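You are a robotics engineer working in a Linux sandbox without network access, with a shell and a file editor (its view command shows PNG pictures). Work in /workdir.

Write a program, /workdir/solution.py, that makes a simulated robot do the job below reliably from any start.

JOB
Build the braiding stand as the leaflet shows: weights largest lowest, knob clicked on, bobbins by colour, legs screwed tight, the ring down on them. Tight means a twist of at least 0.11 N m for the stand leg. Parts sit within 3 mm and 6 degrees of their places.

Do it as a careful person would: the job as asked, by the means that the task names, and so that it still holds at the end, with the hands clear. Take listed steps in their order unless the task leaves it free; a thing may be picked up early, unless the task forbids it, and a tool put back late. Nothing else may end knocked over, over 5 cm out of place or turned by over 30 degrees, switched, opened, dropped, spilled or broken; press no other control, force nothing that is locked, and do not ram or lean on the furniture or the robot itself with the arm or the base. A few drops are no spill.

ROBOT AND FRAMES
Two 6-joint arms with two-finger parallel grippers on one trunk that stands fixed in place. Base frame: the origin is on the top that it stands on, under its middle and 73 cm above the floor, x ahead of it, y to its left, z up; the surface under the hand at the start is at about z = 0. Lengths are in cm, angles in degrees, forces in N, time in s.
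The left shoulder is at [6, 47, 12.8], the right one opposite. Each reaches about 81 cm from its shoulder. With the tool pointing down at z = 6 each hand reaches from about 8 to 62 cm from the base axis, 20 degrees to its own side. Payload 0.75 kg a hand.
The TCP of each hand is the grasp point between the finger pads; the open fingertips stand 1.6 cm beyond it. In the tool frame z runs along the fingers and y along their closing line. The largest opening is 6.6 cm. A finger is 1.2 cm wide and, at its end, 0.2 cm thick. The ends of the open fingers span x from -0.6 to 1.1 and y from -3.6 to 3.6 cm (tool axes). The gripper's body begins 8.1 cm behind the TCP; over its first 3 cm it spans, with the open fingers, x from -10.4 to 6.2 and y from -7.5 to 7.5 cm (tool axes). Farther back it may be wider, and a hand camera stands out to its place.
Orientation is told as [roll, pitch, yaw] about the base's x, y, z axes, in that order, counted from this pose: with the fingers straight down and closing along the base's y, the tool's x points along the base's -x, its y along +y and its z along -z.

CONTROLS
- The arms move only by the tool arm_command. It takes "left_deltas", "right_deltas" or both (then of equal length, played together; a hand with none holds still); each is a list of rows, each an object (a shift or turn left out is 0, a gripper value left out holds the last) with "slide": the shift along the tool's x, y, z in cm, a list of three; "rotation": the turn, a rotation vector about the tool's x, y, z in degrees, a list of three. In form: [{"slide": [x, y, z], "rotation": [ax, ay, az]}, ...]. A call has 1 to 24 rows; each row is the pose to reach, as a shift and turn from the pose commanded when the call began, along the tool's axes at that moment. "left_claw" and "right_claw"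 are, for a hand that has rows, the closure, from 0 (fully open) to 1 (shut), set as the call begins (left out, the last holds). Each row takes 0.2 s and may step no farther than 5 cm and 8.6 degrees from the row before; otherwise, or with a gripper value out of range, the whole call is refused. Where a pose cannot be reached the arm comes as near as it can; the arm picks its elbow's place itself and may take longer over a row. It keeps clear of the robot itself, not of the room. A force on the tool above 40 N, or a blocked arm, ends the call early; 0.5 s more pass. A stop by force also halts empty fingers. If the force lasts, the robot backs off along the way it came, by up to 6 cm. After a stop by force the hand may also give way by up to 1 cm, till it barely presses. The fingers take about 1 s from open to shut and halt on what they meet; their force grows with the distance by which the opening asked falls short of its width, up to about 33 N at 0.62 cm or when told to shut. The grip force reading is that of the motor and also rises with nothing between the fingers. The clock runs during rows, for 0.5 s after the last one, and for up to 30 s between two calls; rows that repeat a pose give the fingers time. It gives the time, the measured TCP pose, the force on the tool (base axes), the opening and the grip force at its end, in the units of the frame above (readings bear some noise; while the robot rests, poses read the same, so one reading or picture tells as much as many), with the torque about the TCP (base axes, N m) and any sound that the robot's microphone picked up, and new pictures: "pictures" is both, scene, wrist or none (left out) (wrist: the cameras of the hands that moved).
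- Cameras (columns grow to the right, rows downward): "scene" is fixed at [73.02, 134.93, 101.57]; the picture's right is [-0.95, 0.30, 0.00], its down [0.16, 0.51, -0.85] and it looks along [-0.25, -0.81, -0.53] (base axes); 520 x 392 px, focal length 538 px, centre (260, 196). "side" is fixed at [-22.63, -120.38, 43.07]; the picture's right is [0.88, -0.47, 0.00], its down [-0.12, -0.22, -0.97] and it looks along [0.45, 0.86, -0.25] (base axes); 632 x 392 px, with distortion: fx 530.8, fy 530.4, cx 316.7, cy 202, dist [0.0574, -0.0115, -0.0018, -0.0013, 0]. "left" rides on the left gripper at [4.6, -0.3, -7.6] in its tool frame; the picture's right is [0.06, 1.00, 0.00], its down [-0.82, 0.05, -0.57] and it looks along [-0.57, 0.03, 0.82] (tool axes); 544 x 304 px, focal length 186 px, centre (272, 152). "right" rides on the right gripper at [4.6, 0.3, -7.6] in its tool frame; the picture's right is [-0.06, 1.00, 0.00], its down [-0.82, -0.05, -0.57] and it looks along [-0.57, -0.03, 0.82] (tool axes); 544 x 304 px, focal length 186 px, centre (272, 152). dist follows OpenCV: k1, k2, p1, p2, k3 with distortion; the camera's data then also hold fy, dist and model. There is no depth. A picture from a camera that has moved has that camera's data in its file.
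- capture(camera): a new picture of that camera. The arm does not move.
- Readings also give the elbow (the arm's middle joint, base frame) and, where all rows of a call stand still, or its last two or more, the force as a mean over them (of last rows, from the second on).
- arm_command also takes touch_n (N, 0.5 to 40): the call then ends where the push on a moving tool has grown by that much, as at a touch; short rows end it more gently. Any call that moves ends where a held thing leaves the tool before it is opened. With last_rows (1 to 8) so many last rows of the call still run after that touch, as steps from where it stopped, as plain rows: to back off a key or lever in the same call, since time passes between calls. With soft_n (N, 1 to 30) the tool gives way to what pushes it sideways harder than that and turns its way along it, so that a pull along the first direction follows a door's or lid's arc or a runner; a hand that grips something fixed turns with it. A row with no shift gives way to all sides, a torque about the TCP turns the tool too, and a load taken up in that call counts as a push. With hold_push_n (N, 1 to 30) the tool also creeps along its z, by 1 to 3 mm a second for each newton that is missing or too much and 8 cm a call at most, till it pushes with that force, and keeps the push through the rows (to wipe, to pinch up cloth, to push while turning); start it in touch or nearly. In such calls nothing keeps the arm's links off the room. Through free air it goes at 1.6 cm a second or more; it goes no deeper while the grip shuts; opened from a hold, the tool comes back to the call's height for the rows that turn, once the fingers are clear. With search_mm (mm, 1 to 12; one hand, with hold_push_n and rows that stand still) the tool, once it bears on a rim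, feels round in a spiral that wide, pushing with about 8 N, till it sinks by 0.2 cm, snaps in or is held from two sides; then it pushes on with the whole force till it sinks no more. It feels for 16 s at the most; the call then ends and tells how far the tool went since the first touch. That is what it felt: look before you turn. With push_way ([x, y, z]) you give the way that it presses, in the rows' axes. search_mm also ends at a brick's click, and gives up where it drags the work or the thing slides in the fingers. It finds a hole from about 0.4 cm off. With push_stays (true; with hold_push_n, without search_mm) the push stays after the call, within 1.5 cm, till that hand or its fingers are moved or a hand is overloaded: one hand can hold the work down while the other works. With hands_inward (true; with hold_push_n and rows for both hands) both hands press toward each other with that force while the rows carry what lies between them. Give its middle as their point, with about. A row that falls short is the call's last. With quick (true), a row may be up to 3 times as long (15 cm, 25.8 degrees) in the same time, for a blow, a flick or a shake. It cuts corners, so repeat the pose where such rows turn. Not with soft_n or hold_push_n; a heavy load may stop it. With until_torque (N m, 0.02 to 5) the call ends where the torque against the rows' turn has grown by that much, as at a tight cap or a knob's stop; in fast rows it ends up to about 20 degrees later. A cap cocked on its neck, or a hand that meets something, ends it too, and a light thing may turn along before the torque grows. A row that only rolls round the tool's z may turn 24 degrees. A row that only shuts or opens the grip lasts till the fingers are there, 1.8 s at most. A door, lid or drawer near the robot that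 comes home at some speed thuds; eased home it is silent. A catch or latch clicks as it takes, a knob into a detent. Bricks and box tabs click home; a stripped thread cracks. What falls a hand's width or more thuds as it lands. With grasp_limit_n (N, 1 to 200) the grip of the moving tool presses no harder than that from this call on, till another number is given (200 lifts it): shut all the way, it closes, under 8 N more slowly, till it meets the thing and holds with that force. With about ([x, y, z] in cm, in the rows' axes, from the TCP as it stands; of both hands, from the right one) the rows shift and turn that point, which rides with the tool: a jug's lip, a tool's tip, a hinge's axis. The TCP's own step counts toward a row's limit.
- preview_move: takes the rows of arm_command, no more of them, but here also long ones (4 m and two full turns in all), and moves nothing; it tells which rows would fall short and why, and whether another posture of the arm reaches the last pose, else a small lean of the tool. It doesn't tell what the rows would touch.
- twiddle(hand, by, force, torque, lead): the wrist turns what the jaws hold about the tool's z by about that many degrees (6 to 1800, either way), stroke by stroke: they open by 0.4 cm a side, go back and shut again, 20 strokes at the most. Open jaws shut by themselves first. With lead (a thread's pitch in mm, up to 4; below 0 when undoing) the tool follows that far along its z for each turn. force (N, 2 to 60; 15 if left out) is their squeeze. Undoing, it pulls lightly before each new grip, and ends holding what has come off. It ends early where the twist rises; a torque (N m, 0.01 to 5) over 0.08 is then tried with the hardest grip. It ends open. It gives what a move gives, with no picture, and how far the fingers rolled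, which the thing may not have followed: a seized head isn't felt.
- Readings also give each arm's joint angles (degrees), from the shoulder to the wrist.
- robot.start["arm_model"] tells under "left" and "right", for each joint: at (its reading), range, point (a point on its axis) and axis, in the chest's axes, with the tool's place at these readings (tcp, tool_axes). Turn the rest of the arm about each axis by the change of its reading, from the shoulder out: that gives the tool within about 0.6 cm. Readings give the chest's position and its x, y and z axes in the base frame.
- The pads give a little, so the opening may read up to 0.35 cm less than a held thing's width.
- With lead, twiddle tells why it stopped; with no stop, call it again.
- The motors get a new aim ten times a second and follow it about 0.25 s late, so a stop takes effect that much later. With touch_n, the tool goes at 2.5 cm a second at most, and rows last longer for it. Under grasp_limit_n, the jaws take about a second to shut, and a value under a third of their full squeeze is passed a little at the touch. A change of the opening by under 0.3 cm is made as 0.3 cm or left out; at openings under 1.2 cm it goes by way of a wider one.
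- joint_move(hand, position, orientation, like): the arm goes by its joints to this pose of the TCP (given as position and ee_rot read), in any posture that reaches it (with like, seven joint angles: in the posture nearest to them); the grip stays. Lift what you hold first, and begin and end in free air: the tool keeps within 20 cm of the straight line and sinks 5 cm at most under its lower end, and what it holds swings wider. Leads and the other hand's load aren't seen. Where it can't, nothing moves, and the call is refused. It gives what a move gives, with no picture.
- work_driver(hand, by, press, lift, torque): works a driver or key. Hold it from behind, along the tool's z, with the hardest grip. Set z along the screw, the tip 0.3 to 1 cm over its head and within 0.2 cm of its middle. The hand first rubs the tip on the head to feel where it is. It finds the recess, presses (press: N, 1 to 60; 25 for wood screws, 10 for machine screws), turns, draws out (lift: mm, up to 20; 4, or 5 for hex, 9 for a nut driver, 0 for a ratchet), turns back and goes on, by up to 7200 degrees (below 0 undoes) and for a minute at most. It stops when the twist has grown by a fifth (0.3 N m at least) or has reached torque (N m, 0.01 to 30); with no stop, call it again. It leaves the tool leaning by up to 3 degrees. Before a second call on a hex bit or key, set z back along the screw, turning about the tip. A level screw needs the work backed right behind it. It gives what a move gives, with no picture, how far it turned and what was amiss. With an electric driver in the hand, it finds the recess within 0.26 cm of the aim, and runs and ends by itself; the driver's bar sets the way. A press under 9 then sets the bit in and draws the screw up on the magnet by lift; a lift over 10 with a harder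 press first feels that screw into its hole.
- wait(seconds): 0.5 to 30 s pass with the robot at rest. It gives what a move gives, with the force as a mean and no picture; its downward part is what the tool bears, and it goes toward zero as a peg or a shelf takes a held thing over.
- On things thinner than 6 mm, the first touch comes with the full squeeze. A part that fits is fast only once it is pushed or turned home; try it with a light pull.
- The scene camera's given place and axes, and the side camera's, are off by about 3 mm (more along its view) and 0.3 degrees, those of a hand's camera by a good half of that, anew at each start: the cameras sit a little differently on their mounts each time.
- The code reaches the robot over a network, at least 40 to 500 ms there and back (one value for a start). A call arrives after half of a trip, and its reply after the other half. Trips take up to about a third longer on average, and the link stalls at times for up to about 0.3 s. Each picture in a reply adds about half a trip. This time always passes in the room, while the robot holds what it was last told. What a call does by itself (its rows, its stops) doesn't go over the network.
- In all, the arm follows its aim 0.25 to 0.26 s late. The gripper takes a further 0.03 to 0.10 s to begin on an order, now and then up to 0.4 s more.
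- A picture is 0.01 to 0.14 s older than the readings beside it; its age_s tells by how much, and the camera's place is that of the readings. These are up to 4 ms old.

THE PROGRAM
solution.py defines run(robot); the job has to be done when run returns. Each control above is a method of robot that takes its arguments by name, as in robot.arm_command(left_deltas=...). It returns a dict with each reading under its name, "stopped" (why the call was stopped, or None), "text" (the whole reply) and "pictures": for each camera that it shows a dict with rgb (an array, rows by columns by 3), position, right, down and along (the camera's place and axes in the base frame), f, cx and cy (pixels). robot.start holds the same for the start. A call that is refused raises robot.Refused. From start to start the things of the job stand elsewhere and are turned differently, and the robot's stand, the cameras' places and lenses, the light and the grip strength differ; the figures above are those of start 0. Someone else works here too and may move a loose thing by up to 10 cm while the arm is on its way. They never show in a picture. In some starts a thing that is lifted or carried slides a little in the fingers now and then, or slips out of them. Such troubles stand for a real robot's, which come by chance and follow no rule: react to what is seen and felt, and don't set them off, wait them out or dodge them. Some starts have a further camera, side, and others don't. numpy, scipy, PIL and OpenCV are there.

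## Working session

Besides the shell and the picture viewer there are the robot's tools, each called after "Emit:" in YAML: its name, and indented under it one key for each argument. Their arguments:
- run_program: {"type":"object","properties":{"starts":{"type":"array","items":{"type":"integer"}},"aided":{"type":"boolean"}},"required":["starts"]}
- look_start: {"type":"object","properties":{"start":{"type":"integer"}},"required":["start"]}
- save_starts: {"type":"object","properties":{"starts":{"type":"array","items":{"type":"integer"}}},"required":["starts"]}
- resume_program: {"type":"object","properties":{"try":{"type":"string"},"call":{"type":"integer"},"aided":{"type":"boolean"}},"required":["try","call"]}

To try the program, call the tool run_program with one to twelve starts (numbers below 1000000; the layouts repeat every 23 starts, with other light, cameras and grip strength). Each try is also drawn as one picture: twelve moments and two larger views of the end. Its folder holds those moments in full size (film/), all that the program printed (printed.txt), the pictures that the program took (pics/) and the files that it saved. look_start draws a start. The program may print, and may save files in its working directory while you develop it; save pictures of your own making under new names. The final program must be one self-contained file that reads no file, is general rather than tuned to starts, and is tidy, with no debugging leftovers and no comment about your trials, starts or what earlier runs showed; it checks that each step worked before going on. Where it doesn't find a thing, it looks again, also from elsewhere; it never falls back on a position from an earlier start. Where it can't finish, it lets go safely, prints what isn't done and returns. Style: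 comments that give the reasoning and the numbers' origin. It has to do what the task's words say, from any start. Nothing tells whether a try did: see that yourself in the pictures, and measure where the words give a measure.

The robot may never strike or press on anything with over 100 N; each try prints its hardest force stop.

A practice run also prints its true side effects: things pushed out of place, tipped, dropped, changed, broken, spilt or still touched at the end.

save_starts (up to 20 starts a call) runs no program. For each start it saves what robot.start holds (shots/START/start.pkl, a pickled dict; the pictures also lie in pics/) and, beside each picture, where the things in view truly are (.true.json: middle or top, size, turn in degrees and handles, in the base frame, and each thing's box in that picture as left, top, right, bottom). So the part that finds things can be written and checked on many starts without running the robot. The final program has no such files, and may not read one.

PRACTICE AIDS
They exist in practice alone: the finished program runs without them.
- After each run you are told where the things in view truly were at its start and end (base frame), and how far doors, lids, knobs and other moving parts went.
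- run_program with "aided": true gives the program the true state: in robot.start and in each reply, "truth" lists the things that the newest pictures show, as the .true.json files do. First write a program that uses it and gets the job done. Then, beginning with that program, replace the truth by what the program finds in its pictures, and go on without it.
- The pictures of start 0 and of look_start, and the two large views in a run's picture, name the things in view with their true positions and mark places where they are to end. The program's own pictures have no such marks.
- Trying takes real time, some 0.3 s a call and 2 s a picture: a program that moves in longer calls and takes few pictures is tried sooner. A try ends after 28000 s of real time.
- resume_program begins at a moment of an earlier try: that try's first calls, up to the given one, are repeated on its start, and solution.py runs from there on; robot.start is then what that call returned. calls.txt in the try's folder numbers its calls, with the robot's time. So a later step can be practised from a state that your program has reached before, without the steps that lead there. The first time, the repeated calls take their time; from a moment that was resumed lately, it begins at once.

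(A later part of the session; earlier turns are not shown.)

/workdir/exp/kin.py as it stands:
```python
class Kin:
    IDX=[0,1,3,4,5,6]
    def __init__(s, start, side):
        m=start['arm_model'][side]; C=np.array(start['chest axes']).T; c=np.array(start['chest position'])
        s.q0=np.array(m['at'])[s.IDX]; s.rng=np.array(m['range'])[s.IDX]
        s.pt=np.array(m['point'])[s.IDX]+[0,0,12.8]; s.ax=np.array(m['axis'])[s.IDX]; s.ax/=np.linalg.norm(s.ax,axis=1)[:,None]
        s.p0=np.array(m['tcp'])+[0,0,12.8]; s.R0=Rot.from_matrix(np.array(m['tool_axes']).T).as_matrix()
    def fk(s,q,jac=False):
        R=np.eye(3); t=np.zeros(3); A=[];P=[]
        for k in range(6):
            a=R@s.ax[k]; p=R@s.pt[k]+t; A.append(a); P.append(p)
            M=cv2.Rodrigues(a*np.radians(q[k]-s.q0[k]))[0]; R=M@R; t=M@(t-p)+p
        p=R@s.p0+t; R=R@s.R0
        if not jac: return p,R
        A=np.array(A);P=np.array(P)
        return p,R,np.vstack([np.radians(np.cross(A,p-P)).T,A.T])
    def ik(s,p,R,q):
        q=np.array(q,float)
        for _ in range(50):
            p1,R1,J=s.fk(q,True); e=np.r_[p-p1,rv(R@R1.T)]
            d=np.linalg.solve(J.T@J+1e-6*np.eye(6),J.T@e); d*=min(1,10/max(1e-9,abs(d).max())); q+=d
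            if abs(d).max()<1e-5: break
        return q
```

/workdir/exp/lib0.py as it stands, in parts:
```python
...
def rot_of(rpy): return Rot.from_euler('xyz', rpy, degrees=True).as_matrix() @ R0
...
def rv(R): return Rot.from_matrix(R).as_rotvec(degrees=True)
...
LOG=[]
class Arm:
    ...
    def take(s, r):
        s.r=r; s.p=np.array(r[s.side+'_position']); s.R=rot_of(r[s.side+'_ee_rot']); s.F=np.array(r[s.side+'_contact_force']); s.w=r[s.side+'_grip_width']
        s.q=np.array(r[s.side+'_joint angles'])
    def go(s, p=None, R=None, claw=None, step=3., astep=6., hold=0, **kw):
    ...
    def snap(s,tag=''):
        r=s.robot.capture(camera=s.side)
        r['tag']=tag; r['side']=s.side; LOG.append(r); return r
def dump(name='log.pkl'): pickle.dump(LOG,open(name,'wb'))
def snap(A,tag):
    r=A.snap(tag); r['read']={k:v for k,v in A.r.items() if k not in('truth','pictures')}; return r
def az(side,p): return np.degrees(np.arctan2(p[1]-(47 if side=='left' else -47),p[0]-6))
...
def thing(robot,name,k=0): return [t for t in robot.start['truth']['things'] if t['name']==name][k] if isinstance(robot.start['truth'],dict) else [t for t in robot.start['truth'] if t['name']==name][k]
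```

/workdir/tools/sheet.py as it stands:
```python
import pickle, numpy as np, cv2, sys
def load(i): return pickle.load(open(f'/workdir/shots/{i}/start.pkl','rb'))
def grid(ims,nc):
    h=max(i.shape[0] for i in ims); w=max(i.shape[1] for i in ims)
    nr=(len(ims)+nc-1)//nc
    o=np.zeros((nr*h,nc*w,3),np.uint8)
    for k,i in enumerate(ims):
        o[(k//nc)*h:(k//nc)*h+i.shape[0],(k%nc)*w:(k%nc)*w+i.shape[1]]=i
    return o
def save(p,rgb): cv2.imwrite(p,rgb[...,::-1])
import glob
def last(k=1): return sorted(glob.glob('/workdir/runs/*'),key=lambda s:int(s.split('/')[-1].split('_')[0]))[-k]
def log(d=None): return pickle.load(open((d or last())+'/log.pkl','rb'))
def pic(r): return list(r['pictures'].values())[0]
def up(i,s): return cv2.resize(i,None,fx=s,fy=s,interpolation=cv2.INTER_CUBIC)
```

View /workdir/view/a.png

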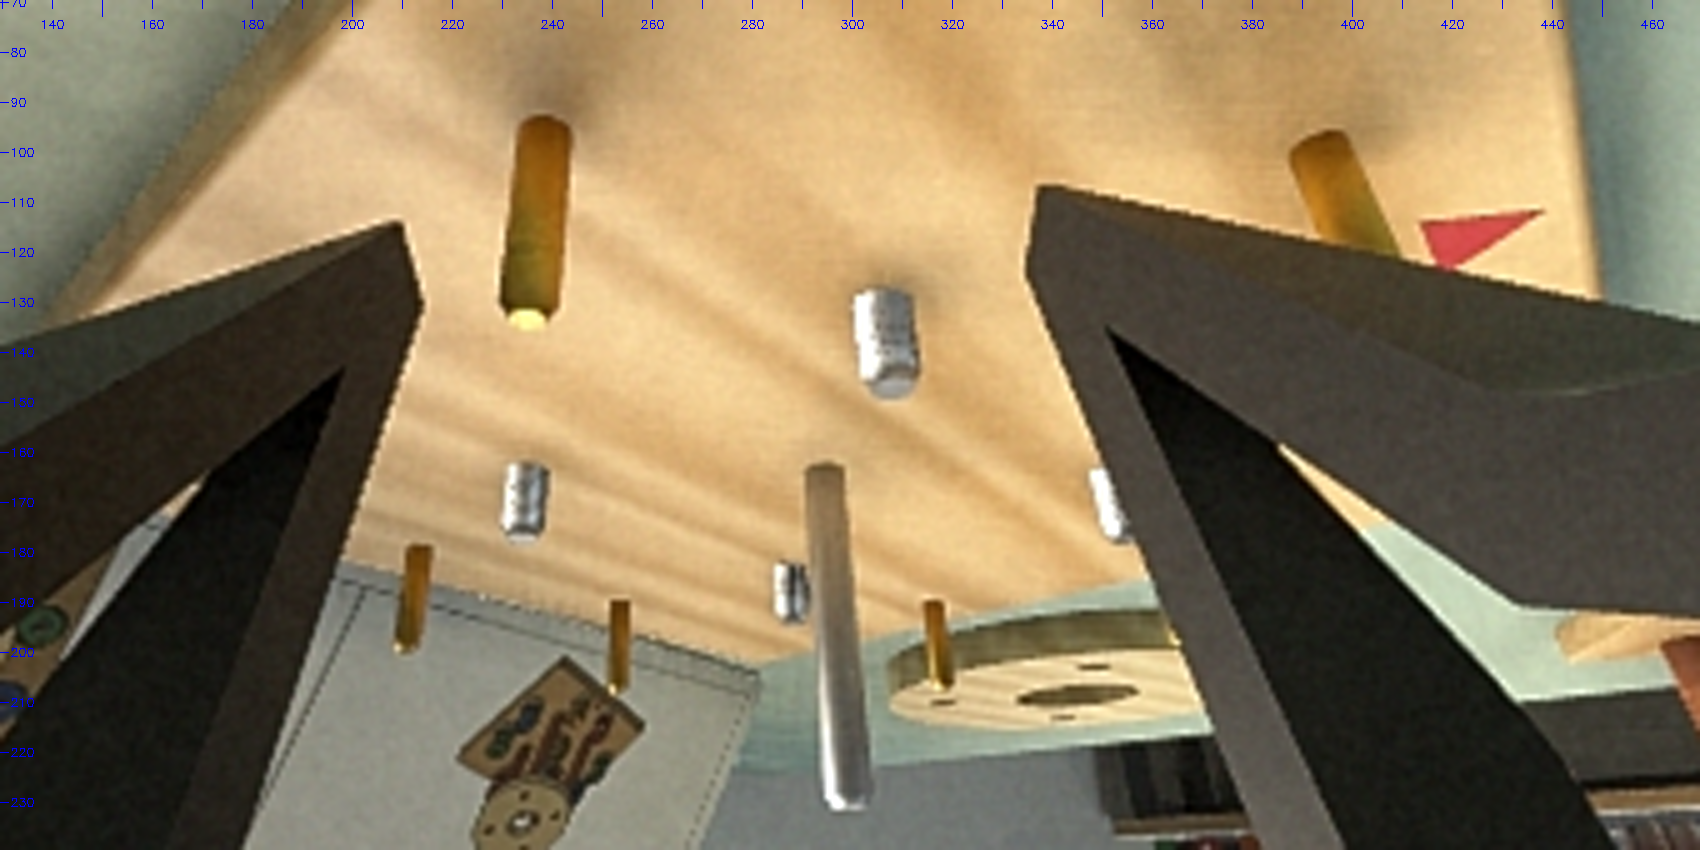

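```bash
cd /workdir; cat > exp/vis0.py <<'E'
import numpy as np, cv2
from scipy.spatial.transform import Rotation as Rot
def T_of(R,p):
    T=np.eye(4); T[:3,:3]=R; T[:3,3]=p; return T
def inv(T): return T_of(T[:3,:3].T,-T[:3,:3].T@T[:3,3])
def app(T,X): return X@T[:3,:3].T+T[:3,3]
def rodr(v): return cv2.Rodrigues(np.asarray(v,float))[0]
def rz(a): return rodr([0,0,np.radians(a)])
class View:
    def __init__(s,p,w=6.6,side='right'):
        s.rgb=p['rgb']; s.f=p['f']; s.c0=np.array([p['cx'],p['cy']])-.5
        s.T=T_of(Rot.from_matrix(np.c_[p['right'],p['down'],p['along']]).as_matrix(),p['position'])
        s.log=np.log(s.rgb.astype(np.float32)+10)
        m=np.ones(s.rgb.shape[:2],np.uint8)
        L=np.array([[-20,178],[110,142],[212,106],[220,130],[160,310],[-20,310]]); R=np.array([[560,146],[480,130],[333,99],[328,125],[415,310],[560,310]])
        for P in (L,R):
            if side=='left': P=P*[-1,1]+[543,0]
            cv2.fillPoly(m,[P.astype(np.int32)],0)
        s.free=m
    def px(s,X): return X[...,:2]/X[...,2:]*s.f+s.c0
def lathe(profile,at=(0,0,0),n=32):
    a=np.arange(n)*2*np.pi/n
    return np.vstack([np.c_[r*np.cos(a),r*np.sin(a),np.full(n,z)] for r,z in profile])+at
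def outline(v,T,V,gap=2.):
    """points on the outline of a convex solid, with outward normals"""
    Xc=app(T,V); ok=Xc[:,2]>1
    if ok.sum()<3: return np.zeros((0,3)),np.zeros((0,2)),np.zeros((0,2))
    V=V[ok]; Xc=Xc[ok]; u=v.px(Xc); h=cv2.convexHull(u.astype(np.float32),returnPoints=False)[:,0]
    a,b=h,np.roll(h,-1); d=u[b]-u[a]; l=np.linalg.norm(d,axis=1)+1e-9; cum=np.r_[0,np.cumsum(l)]
    s=np.arange(gap/2,min(cum[-1],6000),gap); k=np.searchsorted(cum,s)-1; t=(s-cum[k])/l[k]
    za,zb=Xc[a[k],2],Xc[b[k],2]; t=t*za/(t*za+(1-t)*zb)
    return V[a[k]]+(V[b[k]]-V[a[k]])*t[:,None], np.c_[d[k,1],-d[k,0]]/l[k,None], u[h]
def edges(v,u,n,col,reach,sig=.9):
    s=np.arange(-reach-3,reach+3.01,.5); t=np.c_[-n[:,1],n[:,0]]
    prof=0
    for o in (-.8,.8):
        g=(u+t*o)[:,None]+n[:,None]*s[None,:,None]
        prof=prof+cv2.remap(v.log,g.astype(np.float32),None,cv2.INTER_LINEAR,borderMode=cv2.BORDER_REPLICATE)/2
    sig1=(prof*col[:,None]).sum(2)
    x=np.arange(-6,7)*.5; k=-x*np.exp(-x*x/2/sig**2); k/=k[k>0].sum()
    resp=cv2.filter2D(sig1,-1,k[None].astype(sig1.dtype))[:,5:-5]; s=s[5:-5]
    peak=(resp[:,1:-1]>resp[:,:-2])&(resp[:,1:-1]>=resp[:,2:])
    sc=np.where(peak,resp[:,1:-1]*np.exp(-(s[1:-1]/reach)**2*.7),-9); i=sc.argmax(1)+1; r=np.arange(len(u))
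    a,b,c=resp[r,i-1],resp[r,i],resp[r,i+1]
    return s[i]+.25*(a-c)/np.minimum(a-2*b+c,-1e-6), np.where(sc.max(1)>-9,b,0)
RG=np.array([1,-1,0.]); RB=np.array([1,0,-1.]); LUM=np.ones(3)/3
G=dict(th=1.6,bev=.12,pa=9.3,pb=3.1,ph=2.2,pr=.25,sa=4.0,sh=1.2,sr=.4,rr=.35,rh=8.2,ch=.1)
def base_solids(G):
    h,t,b=11.5,G['th'],G['bev']; sq=np.array([[1,1],[1,-1],[-1,-1],[-1,1.]])
    S=[(np.vstack([np.c_[sq*(h-i),np.full(4,z)] for i,z in((b,0),(0,b),(0,t-b),(b,t))]),RG,.06)]
    c=G['ch']
    for x,y in np.vstack([sq*[G['pa'],G['pb']],sq*[G['pb'],G['pa']]]):
        r=G['pr'];H=t+G['ph']; S.append((lathe([(r,t),(r,H-c),(r-c,H)],(x,y,0),16),RB*.6-LUM*.5,.1))
    for x,y in sq*G['sa']:
        r=G['sr'];H=t+G['sh']; S.append((lathe([(r,t),(r,H-c),(r-c,H)],(x,y,0),16),-RB,.08))
    r=G['rr'];H=G['rh']; S.append((lathe([(r,t),(r,H-c),(r-c,H)],(0,0,0),16),-RB*.5-LUM*.6,.08))
    return S
def measure(v,T,S,reach):
    out=[]
    for k,(V,col,thr) in enumerate(S):
        X,n,poly=outline(v,T,V,4. if k==0 else 1.5)
        out.append([X,n,np.tile(col,(len(X),1)),np.full(len(X),thr),np.full(len(X),k)])
    X,n,col,thr,k=[np.concatenate(a) for a in zip(*out)]
    u=v.px(app(T,X)); ok=(u[:,0]>2)&(u[:,0]<541)&(u[:,1]>2)&(u[:,1]<301)
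    ok[ok]=v.free[u[ok,1].round().astype(int),u[ok,0].round().astype(int)]>0
    X,n,col,thr,k,u=[a[ok] for a in (X,n,col,thr,k,u)]
    d,c=edges(v,u,n,col,reach); ok=c>thr
    return X[ok],n[ok],(u+n*d[:,None])[ok],k[ok],d[ok]
def fit(v,T,S,sched=(20,20,14,10,6,4,3,2,2),sp=(2,2,2,.1,.1,.1)):
    T0=T.copy()
    for reach in sched:
        X,n,tg,k,d=measure(v,T,S if reach<7 else S[:1],reach)
        for _ in range(3):
            Xc=app(T,X); r=((tg-v.px(Xc))*n).sum(1); z=Xc[:,2:]
            g=np.c_[n/z,-(n*Xc[:,:2]).sum(1,keepdims=True)/z**2]*v.f
            J=np.c_[g,np.cross(Xc,g)]; w=1/(1+(r/(reach*.25))**2)**2/(reach*.25)**2
            D=T@inv(T0); x=np.r_[D[:3,3],cv2.Rodrigues(D[:3,:3])[0][:,0]]; P=np.diag(1/np.array(sp)**2)
            dx=np.linalg.solve(J.T@(J*w[:,None])+P,J.T@(r*w)-P@x); T=T_of(rodr(dx[3:]),dx[:3])@T
    return T,(X,n,tg,k,r)
def draw(v,T,S,m=None,s=3):
    o=cv2.resize(v.rgb,None,fx=s,fy=s,interpolation=cv2.INTER_CUBIC)
    for V,_,_ in S:
        p=outline(v,T,V)[2]
        if len(p): cv2.polylines(o,[(((p+.5)*s-.5)*16).astype(np.int32)],True,(0,0,255),1,cv2.LINE_AA,4)
    if m is not None:
        for p in m[2]: cv2.circle(o,tuple(((p+.5)*s-.5).round().astype(int)),1,(255,0,0),-1)
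    return o
E
cat > tools/t1.py <<'E'
import sys; sys.path[:0]=['tools','exp']
from sheet import *; from vis0 import *
B=[r for r in log('runs/004_start0') if r['tag']=='base']
TB=T_of(rz(-83),[36.2,-2,0]); ims=[]
S=base_solids(G)
for r in B:
    v=View(pic(r)); T,m=fit(v,inv(v.T)@TB,S)
    Tc=TB@inv(T); print(np.round(Tc[:3,3]-v.T[:3,3],2),np.round(Rot.from_matrix(Tc[:3,:3]@v.T[:3,:3].T).as_rotvec(degrees=True),2),np.std(m[4]),len(m[4]))
    ims.append(draw(v,T,S,m)[:700,300:1400])
save('view/a.png',grid(ims[::2],1))
E
python3 tools/t1.py
```

```text
[ 0.52 -1.01 -0.65] [-0.81  2.07  2.39] 0.5640906198520221 330
[ 0.46 -1.08 -0.78] [-0.57  2.02  1.59] 0.6453190860415069 473
[ 0.48 -0.96 -0.68] [-1.33  1.62  1.99] 0.6784459210517437 372
[ 0.67 -0.99 -0.85] [-1.55  1.51  0.73] 0.8055851944433191 428
```

View /workdir/view/a.png

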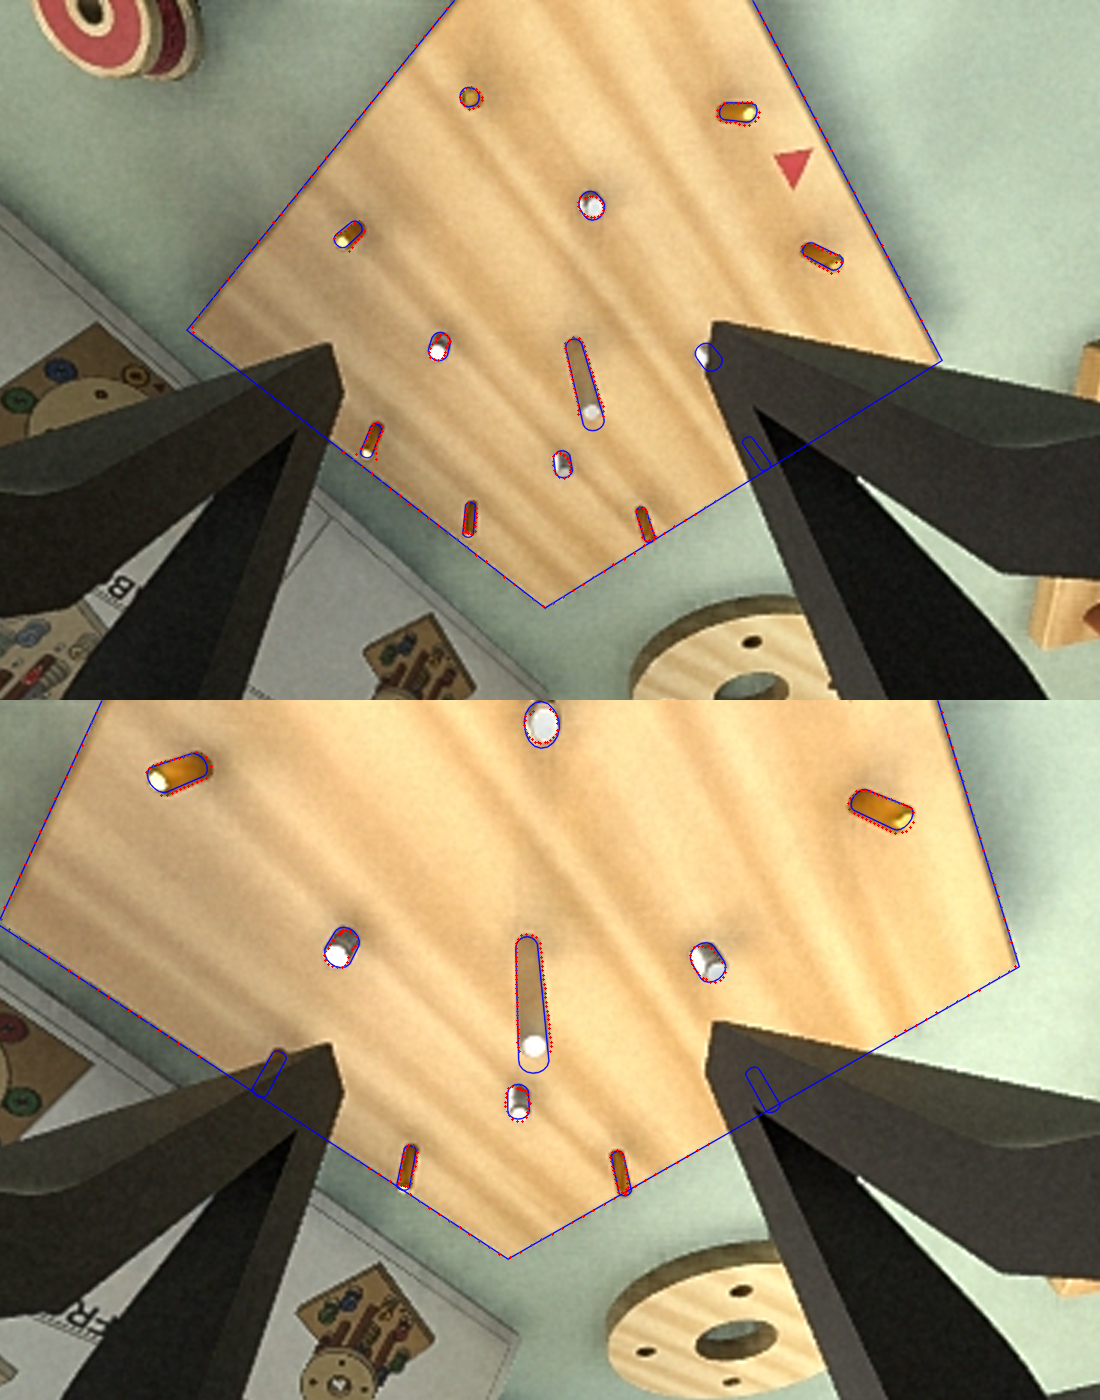

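```bash
cd /workdir; cat > exp/e4.py <<'E'
def reach(side,p,R):
    w=np.array(p)-20*R[:,2]; return np.linalg.norm(w-[6,47 if side=='left' else -47,12.8])
def run(robot):
    L=Arm(robot,'left'); A=Arm(robot,'right'); rng=np.random.default_rng(1)
    b=np.array(thing(robot,'braiding stand base')['centre']); b[2]=0
    L.go([L.p[0],L.p[1],28]); L.go([30,38,30],rot_of([0,0,0]))
    A.go([A.p[0],A.p[1],25])
    for X in (A,L):
        y=az(X.side,b); u=np.array([np.cos(np.radians(y)),np.sin(np.radians(y)),0]); v=np.array([-u[1],u[0],0])
        sg=1 if X is A else -1
        for (du,dv,z,pitch,dy,roll) in ((-6,0,22,0,0,0),(0,0,20,0,0,0),(-3,0,13,0,0,0),(-8,4,11,0,0,0),(-4,-5,11,0,0,0),(-4,0,14,0,60*sg,0),(-4,0,14,0,-60*sg,0),(-4,0,14,0,-140*sg,0),(0,0,15,0,0,0),
                 (4,0,12,-20,0,0),(-6,0,11,-30,0,0),(-12,0,13,-40,0,0),(-4,0,16,15,0,0),(-4,0,16,0,0,15)):
            if X is L and z<19 and dy*sg<-100: continue
            p=b+u*du+v*dv+[0,0,z]; R=rot_of([roll,pitch,y+dy])
            while reach(X.side,p,R)>59.5: p=p-u*.5
            X.go(p,R); snap(X,'base')
        if X is A:
            A.go([30,-10,22],rot_of([0,-20,30])); A.go([43,-4,12],rot_of([0,-45,10])); snap(A,'leaf'); A.go([30,-30,25],rot_of([0,0,0]))
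            L.go([30,25,30],rot_of([0,0,-30]))
    pickle.dump((LOG,robot.start['arm_model'],robot.start['truth']),open('log.pkl','wb'))
E
cat exp/lib0.py exp/kin.py exp/e4.py > solution.py
```

```text
(no output)
```

Emit:
run_program:
  starts: [1,2,6,8,17]
  aided: true

```text
start 1: the program ran to its end; ended at 83 s after 62 calls; force stops 0; side effects: none; picture: runs/007_start1/film.png
truly, at the start (base frame, cm): braiding stand base middle [32.8, -0.6, 4.1], turned -93.0 degrees; largest counterweight middle [44.3, -42.6, 0.6], turned -160.0 degrees; large counterweight middle [13.1, -27.7, 0.6], turned 28.0 degrees; small counterweight middle [38.6, -19.0, 0.6], turned 79.0 degrees; smallest counterweight middle [47.3, -31.1, 0.6], turned 140.0 degrees; braiding bobbin middle [41.9, -26.9, 1.8], turned -81.0 degrees; braiding bobbin middle [25.3, -43.6, 1.8], turned 114.0 degrees; braiding bobbin middle [25.7, -18.6, 1.8], turned -17.0 degrees; braiding bobbin middle [34.3, -31.7, 1.8], turned -115.0 degrees; braiding bobbin middle [32.3, -38.0, 1.8], turned 38.0 degrees; braiding bobbin middle [16.1, -21.1, 1.8], turned -99.0 degrees; braiding bobbin middle [27.2, -26.5, 1.8], turned -75.0 degrees; braiding bobbin middle [31.8, -20.1, 1.8], turned 72.0 degrees; top ring middle [37.0, 28.4, 0.8], turned -105.0 degrees; weight knob middle [59.1, -32.8, 1.1], turned 48.0 degrees; stand leg middle [20.6, 35.6, 8.7], turned -100.0 degrees
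truly, at the end (base frame, cm): braiding stand base middle [32.8, -0.6, 4.1], turned -93.0 degrees; largest counterweight middle [44.3, -42.6, 0.6], turned -160.0 degrees; large counterweight middle [13.1, -27.7, 0.6], turned 28.0 degrees; small counterweight middle [38.6, -19.0, 0.6], turned 79.0 degrees; smallest counterweight middle [47.3, -31.1, 0.6], turned 140.0 degrees; braiding bobbin middle [41.9, -26.9, 1.8], turned -81.0 degrees; braiding bobbin middle [25.3, -43.6, 1.8], turned 114.0 degrees; braiding bobbin middle [25.7, -18.6, 1.8], turned -17.0 degrees; braiding bobbin middle [34.3, -31.7, 1.8], turned -115.0 degrees; braiding bobbin middle [32.3, -38.0, 1.8], turned 38.0 degrees; braiding bobbin middle [16.1, -21.1, 1.8], turned -99.0 degrees; braiding bobbin middle [27.2, -26.5, 1.8], turned -75.0 degrees; braiding bobbin middle [31.8, -20.1, 1.8], turned 72.0 degrees; top ring middle [37.0, 28.4, 0.8], turned -105.0 degrees; weight knob middle [59.1, -32.8, 1.1], turned 48.0 degrees; stand leg middle [20.6, 35.6, 8.7], turned -100.0 degrees

start 2: the program ran to its end; ended at 80 s after 62 calls; force stops 0; side effects: none; picture: runs/007_start2/film.png
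truly, at the start (base frame, cm): braiding stand base middle [35.1, -2.4, 4.1], turned 92.0 degrees; largest counterweight middle [5.1, -30.7, 0.6], turned -91.0 degrees; large counterweight middle [51.9, -34.9, 0.6], turned 3.0 degrees; small counterweight middle [15.4, -25.4, 0.6], turned 128.0 degrees; smallest counterweight middle [12.2, -13.6, 0.6], turned -14.0 degrees; braiding bobbin middle [30.5, -25.5, 1.8], turned -58.0 degrees; braiding bobbin middle [25.4, -43.0, 1.8], turned 108.0 degrees; braiding bobbin middle [18.7, -17.0, 1.8], turned -61.0 degrees; braiding bobbin middle [42.1, -33.0, 1.8], turned -110.0 degrees; braiding bobbin middle [36.7, -41.9, 1.8], turned -129.0 degrees; braiding bobbin middle [36.5, -31.7, 1.8], turned 5.0 degrees; braiding bobbin middle [24.3, -35.0, 1.8], turned -55.0 degrees; braiding bobbin middle [31.2, -18.8, 1.8], turned -81.0 degrees; top ring middle [39.7, 24.7, 0.8], turned -92.0 degrees; weight knob middle [43.4, -27.7, 1.1], turned -95.0 degrees; stand leg middle [23.4, 30.7, 8.7], turned -115.0 degrees
truly, at the end (base frame, cm): braiding stand base middle [35.1, -2.4, 4.1], turned 92.0 degrees; largest counterweight middle [5.1, -30.7, 0.6], turned -91.0 degrees; large counterweight middle [51.9, -34.9, 0.6], turned 3.0 degrees; small counterweight middle [15.4, -25.4, 0.6], turned 128.0 degrees; smallest counterweight middle [12.2, -13.6, 0.6], turned -14.0 degrees; braiding bobbin middle [30.5, -25.5, 1.8], turned -58.0 degrees; braiding bobbin middle [25.4, -43.0, 1.8], turned 108.0 degrees; braiding bobbin middle [18.7, -17.0, 1.8], turned -61.0 degrees; braiding bobbin middle [42.1, -33.0, 1.8], turned -110.0 degrees; braiding bobbin middle [36.7, -41.9, 1.8], turned -129.0 degrees; braiding bobbin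 middle [36.5, -31.7, 1.8], turned 5.0 degrees; braiding bobbin middle [24.3, -35.0, 1.8], turned -55.0 degrees; braiding bobbin middle [31.2, -18.8, 1.8], turned -81.0 degrees; top ring middle [39.7, 24.7, 0.8], turned -92.0 degrees; weight knob middle [43.4, -27.7, 1.1], turned -95.0 degrees; stand leg middle [23.4, 30.7, 8.7], turned -115.0 degrees

start 6: the program ran to its end; ended at 77 s after 62 calls; force stops 0; side effects: none; picture: runs/007_start6/film.png
truly, at the start (base frame, cm): braiding stand base middle [34.0, -1.0, 4.1], turned -90.0 degrees; largest counterweight middle [40.3, -45.5, 0.6], turned 36.0 degrees; large counterweight middle [39.6, -20.9, 0.6], turned -101.0 degrees; small counterweight middle [8.1, -7.7, 0.6], turned -25.0 degrees; smallest counterweight middle [40.1, -28.5, 0.6], turned 21.0 degrees; braiding bobbin middle [28.4, -26.4, 1.8], turned 11.0 degrees; braiding bobbin middle [15.0, -31.9, 1.8], turned 100.0 degrees; braiding bobbin middle [15.7, -8.5, 1.8], turned 86.0 degrees; braiding bobbin middle [38.7, -38.3, 1.8], turned 98.0 degrees; braiding bobbin middle [24.7, -42.5, 1.8], turned 60.0 degrees; braiding bobbin middle [19.7, -17.6, 1.8], turned 4.0 degrees; braiding bobbin middle [22.3, -30.0, 1.8], turned 67.0 degrees; braiding bobbin middle [26.4, -17.6, 1.8], turned 149.0 degrees; top ring middle [40.5, 24.4, 0.8], turned -75.0 degrees; weight knob middle [52.3, -33.6, 1.1], turned 116.0 degrees; stand leg middle [20.7, 37.6, 8.7], turned -74.0 degrees
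truly, at the end (base frame, cm): braiding stand base middle [34.0, -1.0, 4.1], turned -90.0 degrees; largest counterweight middle [40.3, -45.5, 0.6], turned 36.0 degrees; large counterweight middle [39.6, -20.9, 0.6], turned -101.0 degrees; small counterweight middle [8.1, -7.7, 0.6], turned -25.0 degrees; smallest counterweight middle [40.1, -28.5, 0.6], turned 21.0 degrees; braiding bobbin middle [28.4, -26.4, 1.8], turned 11.0 degrees; braiding bobbin middle [15.0, -31.9, 1.8], turned 100.0 degrees; braiding bobbin middle [15.7, -8.5, 1.8], turned 86.0 degrees; braiding bobbin middle [38.7, -38.3, 1.8], turned 98.0 degrees; braiding bobbin middle [24.7, -42.5, 1.8], turned 60.0 degrees; braiding bobbin middle [19.7, -17.6, 1.8], turned 4.0 degrees; braiding bobbin middle [22.3, -30.0, 1.8], turned 67.0 degrees; braiding bobbin middle [26.4, -17.6, 1.8], turned 149.0 degrees; top ring middle [40.5, 24.4, 0.8], turned -75.0 degrees; weight knob middle [52.3, -33.6, 1.1], turned 116.0 degrees; stand leg middle [20.7, 37.6, 8.7], turned -74.0 degrees

start 8: the program ran to its end; ended at 84 s after 62 calls; force stops 0; side effects: none; picture: runs/007_start8/film.png
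truly, at the start (base frame, cm): braiding stand base middle [25.3, -1.6, 4.1], turned -6.0 degrees; largest counterweight middle [49.5, -26.5, 0.6], turned -89.0 degrees; large counterweight middle [18.9, -33.8, 0.6], turned -27.0 degrees; small counterweight middle [39.5, -30.5, 0.6], turned -82.0 degrees; smallest counterweight middle [40.9, -16.6, 0.6], turned -179.0 degrees; braiding bobbin middle [31.5, -24.7, 1.8], turned -97.0 degrees; braiding bobbin middle [28.0, -37.9, 1.8], turned 49.0 degrees; braiding bobbin middle [25.7, -18.5, 1.8], turned -84.0 degrees; braiding bobbin middle [41.8, -23.7, 1.8], turned -8.0 degrees; braiding bobbin middle [42.9, -43.3, 1.8], turned 28.0 degrees; braiding bobbin middle [15.2, -19.8, 1.8], turned 79.0 degrees; braiding bobbin middle [29.5, -30.7, 1.8], turned -98.0 degrees; braiding bobbin middle [34.4, -18.7, 1.8], turned -98.0 degrees; top ring middle [41.8, 22.9, 0.8], turned -175.0 degrees; weight knob middle [56.9, -29.8, 1.1], turned 84.0 degrees; stand leg middle [27.4, 32.4, 8.7], turned -125.0 degrees
truly, at the end (base frame, cm): braiding stand base middle [25.3, -1.6, 4.1], turned -6.0 degrees; largest counterweight middle [49.5, -26.5, 0.6], turned -89.0 degrees; large counterweight middle [18.9, -33.8, 0.6], turned -27.0 degrees; small counterweight middle [39.5, -30.5, 0.6], turned -82.0 degrees; smallest counterweight middle [40.9, -16.6, 0.6], turned -179.0 degrees; braiding bobbin middle [31.5, -24.7, 1.8], turned -97.0 degrees; braiding bobbin middle [28.0, -37.9, 1.8], turned 49.0 degrees; braiding bobbin middle [25.7, -18.5, 1.8], turned -84.0 degrees; braiding bobbin middle [41.8, -23.7, 1.8], turned -8.0 degrees; braiding bobbin middle [42.9, -43.3, 1.8], turned 28.0 degrees; braiding bobbin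 middle [15.2, -19.8, 1.8], turned 79.0 degrees; braiding bobbin middle [29.5, -30.7, 1.8], turned -98.0 degrees; braiding bobbin middle [34.4, -18.7, 1.8], turned -98.0 degrees; top ring middle [41.8, 22.9, 0.8], turned -175.0 degrees; weight knob middle [56.9, -29.8, 1.1], turned 84.0 degrees; stand leg middle [27.4, 32.4, 8.7], turned -125.0 degrees

start 17: the program ran to its end; ended at 79 s after 62 calls; force stops 0; side effects: none; picture: runs/007_start17/film.png
truly, at the start (base frame, cm): braiding stand base middle [26.4, 5.1, 4.1], turned -84.0 degrees; largest counterweight middle [8.9, -26.1, 0.6], turned 110.0 degrees; large counterweight middle [59.7, -25.0, 0.6], turned 150.0 degrees; small counterweight middle [41.1, -23.9, 0.6], turned 81.0 degrees; smallest counterweight middle [8.6, -9.3, 0.6], turned 102.0 degrees; braiding bobbin middle [35.1, -21.0, 1.8], turned -95.0 degrees; braiding bobbin middle [19.5, -36.3, 1.8], turned 148.0 degrees; braiding bobbin middle [17.5, -14.4, 1.8], turned 149.0 degrees; braiding bobbin middle [46.2, -17.7, 1.8], turned 137.0 degrees; braiding bobbin middle [46.8, -43.1, 1.8], turned -30.0 degrees; braiding bobbin middle [28.2, -16.9, 1.8], turned -118.0 degrees; braiding bobbin middle [35.1, -30.3, 1.8], turned -147.0 degrees; braiding bobbin middle [38.7, -11.9, 1.8], turned -78.0 degrees; top ring middle [40.4, 32.0, 0.8], turned -99.0 degrees; weight knob middle [50.2, -31.7, 1.1], turned 179.0 degrees; stand leg middle [25.9, 40.8, 8.7], turned -92.0 degrees
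truly, at the end (base frame, cm): braiding stand base middle [26.4, 5.1, 4.1], turned -84.0 degrees; largest counterweight middle [8.9, -26.1, 0.6], turned 110.0 degrees; large counterweight middle [59.7, -25.0, 0.6], turned 150.0 degrees; small counterweight middle [41.1, -23.9, 0.6], turned 81.0 degrees; smallest counterweight middle [8.6, -9.3, 0.6], turned 102.0 degrees; braiding bobbin middle [35.1, -21.0, 1.8], turned -95.0 degrees; braiding bobbin middle [19.5, -36.3, 1.8], turned 148.0 degrees; braiding bobbin middle [17.5, -14.4, 1.8], turned 149.0 degrees; braiding bobbin middle [46.2, -17.7, 1.8], turned 137.0 degrees; braiding bobbin middle [46.8, -43.1, 1.8], turned -30.0 degrees; braiding bobbin middle [28.2, -16.9, 1.8], turned -118.0 degrees; braiding bobbin middle [35.1, -30.3, 1.8], turned -147.0 degrees; braiding bobbin middle [38.7, -11.9, 1.8], turned -78.0 degrees; top ring middle [40.4, 32.0, 0.8], turned -99.0 degrees; weight knob middle [50.2, -31.7, 1.1], turned 179.0 degrees; stand leg middle [25.9, 40.8, 8.7], turned -92.0 degrees
```

```bash
cd /workdir
cat > tools/t2.py <<'E'
import sys; sys.path[:0]=['tools','exp']
from sheet import *; from vis0 import *
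from scipy.optimize import least_squares
np.set_printoptions(precision=2,suppress=True,linewidth=200)
D=[];leaf=[]
for s in (1,2,6,8,17):
    L,am,tr=log(f'runs/007_start{s}'); tr=tr['things'] if isinstance(tr,dict) else tr
    b=tr[0]; TB=T_of(rz(b['yaw']),b['centre'][:2]+[0])
    for r in L:
        if r['tag']=='leaf': leaf.append(np.clip(up(pic(r)['rgb'][::-1,::-1][140:290,180:420],1.6)*1.5,0,255).astype(np.uint8)); continue
        v=View(pic(r),side=r['side']); D.append([s,r,v,TB,inv(v.T)@TB,am])
save('view/a.png',grid(leaf,5))
G['rh']=7.7
keys=['th','bev','pa','pb','ph','pr','sa','sh','sr','rr','rh']
for it in range(5):
    S=base_solids(G); M=[]
    for d in D:
        d[4],m=fit(d[2],d[4],S,(30,30,20,20,14,10,6,4,3,2,2) if it==0 else (3,2,2),sp=(2,2,2,.1,.1,.1)); M.append(m)
    # geometry step: distance of the measured points from the outline, by finite differences
    H=np.eye(len(keys))*100; g=np.zeros(len(keys))
    SS=[base_solids({**G,k:G[k]+.02}) for k in keys]
    def res(v,T,S,m):
        r=np.zeros(len(m[2]))
        for k in np.unique(m[3]):
            u=v.px(app(T,S[k][0][app(T,S[k][0])[:,2]>1])); P=cv2.convexHull(u.astype(np.float32))
            i=np.where(m[3]==k)[0]; r[i]=[-cv2.pointPolygonTest(P,tuple(map(float,p)),True) for p in m[2][i]]
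        return r
    for d,m in zip(D,M):
        v,T=d[2],d[4]
        if app(T,S[0][0])[:,2].min()<1.5 or len(m[4])<200: continue
        r=res(v,T,S,m); Jg=np.array([(r-res(v,T,S2,m))/.02 for S2 in SS]).T
        Xc=app(T,m[0]); n=m[1]; z=Xc[:,2:]; gg=np.c_[n/z,-(n*Xc[:,:2]).sum(1,keepdims=True)/z**2]*v.f; J=np.c_[gg,np.cross(Xc,gg)]
        w=1/(1+(r/.8)**2); A=np.c_[Jg,r]*w[:,None]; Jw=J*w[:,None]; A=A-Jw@np.linalg.lstsq(Jw,A,rcond=None)[0]
        H+=A[:,:-1].T@A[:,:-1]; g+=A[:,:-1].T@A[:,-1]
    dx=np.linalg.solve(H,g)*1.3
    for k,x in zip(keys,dx): G[k]+=x
    print({k:round(float(G[k]),3) for k in keys},np.median([np.median(abs(m[4])) for m in M]))
pickle.dump([(d[0],d[1]['side'],d[1]['read'],d[2].T,d[3],d[4],d[5],len(m[4]),np.median(abs(m[4]))) for d,m in zip(D,M)],open('exp/cal.pkl','wb'))
E
python3 tools/t2.py
```

```text
{'th': 1.721, 'bev': 0.191, 'pa': 9.232, 'pb': 3.106, 'ph': 2.208, 'pr': 0.259, 'sa': 3.99, 'sh': 1.284, 'sr': 0.375, 'rr': 0.382, 'rh': 7.668} 0.26562494088979993
{'th': 1.8, 'bev': 0.208, 'pa': 9.213, 'pb': 3.104, 'ph': 2.228, 'pr': 0.261, 'sa': 3.988, 'sh': 1.343, 'sr': 0.359, 'rr': 0.386, 'rh': 7.724} 0.17003234964652567
{'th': 1.904, 'bev': 0.209, 'pa': 9.209, 'pb': 3.104, 'ph': 2.239, 'pr': 0.261, 'sa': 3.99, 'sh': 1.376, 'sr': 0.35, 'rr': 0.385, 'rh': 7.824} 0.1618102987307175
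{'th': 1.992, 'bev': 0.207, 'pa': 9.209, 'pb': 3.104, 'ph': 2.248, 'pr': 0.261, 'sa': 3.992, 'sh': 1.392, 'sr': 0.344, 'rr': 0.385, 'rh': 7.91} 0.16061793200904884
{'th': 2.048, 'bev': 0.207, 'pa': 9.21, 'pb': 3.104, 'ph': 2.252, 'pr': 0.261, 'sa': 3.994, 'sh': 1.4, 'sr': 0.34, 'rr': 0.385, 'rh': 7.965} 0.16178421221109396
```

View /workdir/view/a.png

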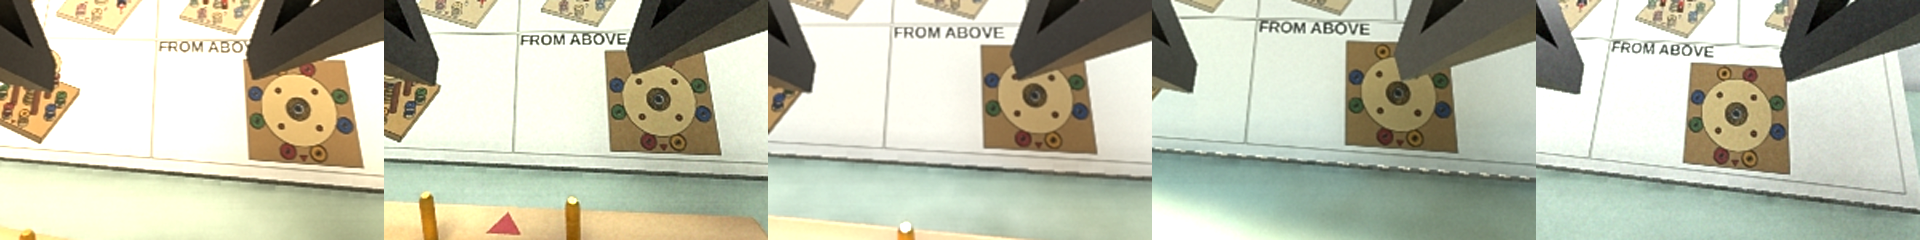

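```bash
cd /workdir; sed -i "s/^G\['rh'\]=7.7/G.update(th=2.2,bev=.2,pa=9.2,pb=3.1,ph=2.25,pr=.26,sa=4,sh=1.4,sr=.34,rr=.385,rh=8.15)/; s/range(5):/range(2):/" tools/t2.py; python3 tools/t2.py; cat > tools/t3.py <<'E'
import sys; sys.path[:0]=['tools','exp']
from sheet import *; from vis0 import *; from lib0 import *
np.set_printoptions(precision=2,suppress=True,linewidth=200)
D=pickle.load(open('exp/cal.pkl','rb'))
for s,side,rd,Tc,TB,T,am,n,med in D:
    if s not in (1,2): continue
    Tt=T_of(rot_of(rd[side+'_ee_rot']),rd[side+'_position']); X=inv(Tt)@Tc
    Ttrue=TB@inv(T)@inv(X); E=inv(Tt)@Ttrue
    print(s,side[0],np.array(rd[side+'_joint angles'])[[0,1,3,4,5,6]].round(0),'base dp',Ttrue[:3,3]-Tt[:3,3],'dr',rv(Ttrue[:3,:3]@Tt[:3,:3].T).round(1),'tool dr',rv(E[:3,:3]).round(1),n)
print(X)
E
python3 tools/t3.py
```

```text
{'th': 2.215, 'bev': 0.202, 'pa': 9.211, 'pb': 3.104, 'ph': 2.246, 'pr': 0.261, 'sa': 3.998, 'sh': 1.405, 'sr': 0.338, 'rr': 0.385, 'rh': 8.142} 0.16263410569384218
{'th': 2.22, 'bev': 0.203, 'pa': 9.213, 'pb': 3.105, 'ph': 2.248, 'pr': 0.261, 'sa': 3.997, 'sh': 1.408, 'sr': 0.336, 'rr': 0.385, 'rh': 8.139} 0.16275526905039833
1 r [60. 24. 58. -0. 98.  0.] base dp [-0.76  0.86 -0.06] dr [ 1.7 -1.4  1.3] tool dr [ 0.4 -2.2 -1.3] 290
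1 r [ 60.  38.  38.  -0. 104.   0.] base dp [-0.74  0.81 -0.02] dr [ 1.6 -1.3  1.3] tool dr [ 0.4 -2.  -1.3] 275
1 r [60. 33. 63. -0. 86. -0.] base dp [-0.65  0.87  0.03] dr [ 1.6 -1.1  1.4] tool dr [ 0.2 -1.9 -1.3] 416
1 r [65. 23. 82. -0. 76.  5.] base dp [-0.7   0.89  0.03] dr [ 1.8 -1.   1.4] tool dr [ 0.  -2.1 -1.3] 443
1 r [54. 30. 70. -0. 81. -6.] base dp [-0.56  0.81  0.05] dr [ 1.6 -1.3  1.3] tool dr [ 0.3 -2.  -1.3] 438
1 r [ 60.  30.  66.  -0.  86. -60.] base dp [-0.62  0.67  0.04] dr [ 1.5 -1.2  1.3] tool dr [ 1.8 -0.7 -1.3] 378
1 r [60. 30. 65. -0. 86. 60.] base dp [-0.48  0.99  0.05] dr [ 1.7 -1.2  1.3] tool dr [-1.7 -1.2 -1.3] 323
1 r [ 60.  30.  65.  -0.  86. 140.] base dp [-0.32  0.86  0.03] dr [ 1.6 -1.4  1.3] tool dr [-1.7  1.3 -1.3] 324
1 r [60. 40. 44. -0. 96.  0.] base dp [-0.66  0.85  0.02] dr [ 1.5 -1.1  1.3] tool dr [ 0.2 -1.9 -1.3] 297
1 r [60. 34. 65. -0. 62.  0.] base dp [-0.4   1.03  0.06] dr [ 1.1 -1.1  1.7] tool dr [-0.1 -1.5 -1.7] 213
1 r [ 60.  10. 106.  -1.  35.   0.] base dp [-0.7   0.76  0.42] dr [ 1.3 -1.8  1.3] tool dr [ 0.2 -2.1 -1.5] 524
1 r [ 60.  -5. 126.  -1.  20.   0.] base dp [-0.75  0.73  0.54] dr [ 1.3 -1.9  1.1] tool dr [ 0.1 -2.1 -1.5] 510
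1 r [ 60.  44.  36.  -1. 115.  -0.] base dp [-0.71  0.8  -0.2 ] dr [ 1.8 -0.9  1.3] tool dr [ 0.2 -2.1 -1.2] 339
1 r [54. 31. 62. 14. 90. -6.] base dp [-0.55  0.82  0.05] dr [ 1.7 -1.5  0.8] tool dr [ 0.5 -2.  -1.3] 357
1 l [60. 25. 60.  0. 95.  0.] base dp [-0.15  0.86  0.13] dr [-0.6  3.3  2.9] tool dr [ 3.2  1.1 -2.9] 305
1 l [60. 36. 45.  0. 99.  0.] base dp [-0.07  0.92  0.19] dr [-0.6  3.3  2.7] tool dr [ 3.1  1.1 -2.7] 326
1 l [60. 35. 62.  0. 84. -0.] base dp [-0.06  0.87  0.22] dr [-0.4  3.3  3.6] tool dr [ 3.1  1.3 -3.5] 403
1 l [56. 26. 81. -0. 73. -5.] base dp [-0.08  0.84  0.23] dr [-0.7  3.2  4.1] tool dr [ 3.2  1.  -4.1] 457
1 l [66. 32. 69. -0. 78.  6.] base dp [-0.05  0.92  0.21] dr [-0.1  3.3  3.8] tool dr [ 2.9  1.5 -3.8] 432
1 l [ 61.  32.  66.   0.  84. -60.] base dp [0.12 0.79 0.22] dr [-0.4  3.4  3.6] tool dr [ 2.8 -2.2 -3.5] 416
1 l [61. 32. 66. -0. 84. 60.] base dp [-0.25  0.72  0.24] dr [-0.3  3.3  3.6] tool dr [ 0.4  3.4 -3.6] 340
1 l [61. 42. 45. -0. 94.  0.] base dp [-0.    0.92  0.22] dr [-0.5  3.4  2.9] tool dr [ 3.2  1.2 -3. ] 332
1 l [61. 36. 64. -0. 61.  0.] base dp [ 0.19  0.97 -0.02] dr [-0.9  4.1  3.6] tool dr [ 2.6  1.3 -4.7] 394
1 l [ 61.  13. 106.  -0.  31.   0.] base dp [ 0.37  1.07 -0.15] dr [-0.9  4.1  4.5] tool dr [ 1.2  1.2 -5.9] 532
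1 l [ 61.  -2. 126.  -0.  17.   0.] base dp [ 0.52  1.09 -0.34] dr [-1.2  4.3  4.5] tool dr [ 0.5  1.1 -6.2] 439
1 l [ 60.  42.  44.   0. 109.  -0.] base dp [-0.03  0.86  0.37] dr [-0.1  2.8  2.8] tool dr [ 3.1  1.2 -2.1] 340
1 l [ 66.  33.  62. -15.  88.   6.] base dp [-0.1   1.02 -0.06] dr [-0.7  3.   3.8] tool dr [ 3.   1.8 -3.4] 357
2 r [57. 24. 59. -0. 98.  0.] base dp [-0.22 -0.08  0.03] dr [ 1.1  0.  -0.3] tool dr [-0.6 -0.9  0.3] 294
2 r [ 57.  40.  34.  -0. 106.   0.] base dp [-0.18 -0.    0.13] dr [ 0.8  0.1 -0.2] tool dr [-0.5 -0.6  0.2] 293
2 r [57. 32. 64. -0. 86.  0.] base dp [-0.2   0.03  0.17] dr [ 0.7  0.2 -0.4] tool dr [-0.6 -0.5  0.4] 390
2 r [62. 23. 83. -0. 76.  5.] base dp [-0.24 -0.01  0.14] dr [ 0.8  0.1 -0.4] tool dr [-0.5 -0.6  0.4] 442
2 r [51. 29. 71. -0. 80. -6.] base dp [-0.18 -0.01  0.12] dr [ 0.8  0.1 -0.4] tool dr [-0.5 -0.6  0.4] 441
2 r [ 57.  29.  67.  -0.  85. -60.] base dp [ 0.   -0.1   0.15] dr [ 0.7  0.  -0.4] tool dr [ 0.3 -0.7  0.3] 365
2 r [57. 29. 67. -0. 85. 60.] base dp [-0.18  0.26  0.13] dr [ 0.8  0.1 -0.4] tool dr [-0.8  0.2  0.4] 339
2 r [ 57.  29.  67.  -0.  85. 140.] base dp [0.08 0.38 0.1 ] dr [ 0.8 -0.1 -0.3] tool dr [-0.2  0.7  0.3] 290
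2 r [57. 39. 46. -1. 95.  0.] base dp [-0.18  0.02  0.15] dr [ 0.8  0.2 -0.3] tool dr [-0.6 -0.6  0.3] 338
2 r [57. 33. 66. -1. 62.  0.] base dp [-0.18 -0.01  0.13] dr [ 0.9  0.2 -0.3] tool dr [-0.6 -0.6  0.5] 320
2 r [ 57.  10. 107.  -1.  34.   1.] base dp [-0.16 -0.07  0.15] dr [ 0.9  0.3 -0.4] tool dr [-0.5 -0.5  0.7] 465
2 r [ 57.  -6. 126.  -1.  20.   1.] base dp [-0.17 -0.12  0.13] dr [ 0.9  0.3 -0.4] tool dr [-0.4 -0.6  0.8] 468
2 r [ 57.  43.  38.  -0. 114.   0.] base dp [-0.19  0.    0.1 ] dr [ 0.8 -0.  -0.3] tool dr [-0.5 -0.7  0.1] 335
2 r [51. 30. 63. 14. 90. -6.] base dp [-0.15 -0.    0.16] dr [ 0.7  0.1 -0.5] tool dr [-0.5 -0.7  0.3] 372
2 l [ 60.  35.  40.   0. 105.   0.] base dp [-0.12  0.55  0.22] dr [-1.4  1.7 -1.5] tool dr [ 2.2 -0.3  1.5] 290
2 l [ 60.  39.  37.   0. 105.   0.] base dp [-0.08  0.54  0.25] dr [-1.3  1.8 -1.5] tool dr [ 2.2 -0.2  1.5] 314
2 l [60. 41. 46.  0. 93.  0.] base dp [-0.09  0.48  0.29] dr [-1.3  1.9 -1. ] tool dr [ 2.3 -0.1  1. ] 381
2 l [55. 31. 70.  0. 80. -4.] base dp [-0.13  0.5   0.3 ] dr [-1.5  1.8 -0.5] tool dr [ 2.3 -0.3  0.5] 449
2 l [65. 39. 54. -0. 87.  5.] base dp [-0.08  0.51  0.32] dr [-1.1  2.1 -0.8] tool dr [2.3 0.1 0.8] 408
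2 l [ 60.  39.  51.  -0.  91. -60.] base dp [0.17 0.36 0.28] dr [-1.3  2.  -0.9] tool dr [ 1.1 -2.1  0.9] 392
2 l [60. 39. 50. -0. 92. 60.] base dp [-0.32  0.31  0.33] dr [-1.1  2.  -0.9] tool dr [1.1 2.  0.9] 320
2 l [60. 44. 38.  0. 98.  0.] base dp [-0.08  0.55  0.3 ] dr [-1.3  1.9 -1.2] tool dr [ 2.3 -0.2  1.1] 370
2 l [60. 43. 49.  0. 69.  0.] base dp [0.05 0.58 0.21] dr [-1.   1.4 -0.7] tool dr [ 1.9 -0.2  0.1] 350
2 l [60. 17. 97. -0. 37.  0.] base dp [0.11 0.66 0.16] dr [-0.8  1.   0.4] tool dr [ 0.9 -0.1 -0.9] 497
2 l [ 60.   1. 118.   0.  21.  -0.] base dp [0.23 0.69 0.06] dr [-0.6  0.8  0.6] tool dr [ 0.4 -0.1 -1.1] 470
2 l [ 60.  44.  36.   0. 114.  -0.] base dp [-0.07  0.45  0.32] dr [-1.5  2.1 -1.2] tool dr [ 2.2 -0.2  1.8] 312
2 l [ 65.  41.  45. -15.  97.   4.] base dp [-0.13  0.56  0.13] dr [-0.8  2.3 -1. ] tool dr [2.4 0.2 1.1] 348
[[ 0.06 -0.82 -0.58  4.56]
 [ 1.    0.05  0.04 -0.28]
 [-0.   -0.58  0.82 -7.45]
 [ 0.    0.    0.    1.  ]]
```

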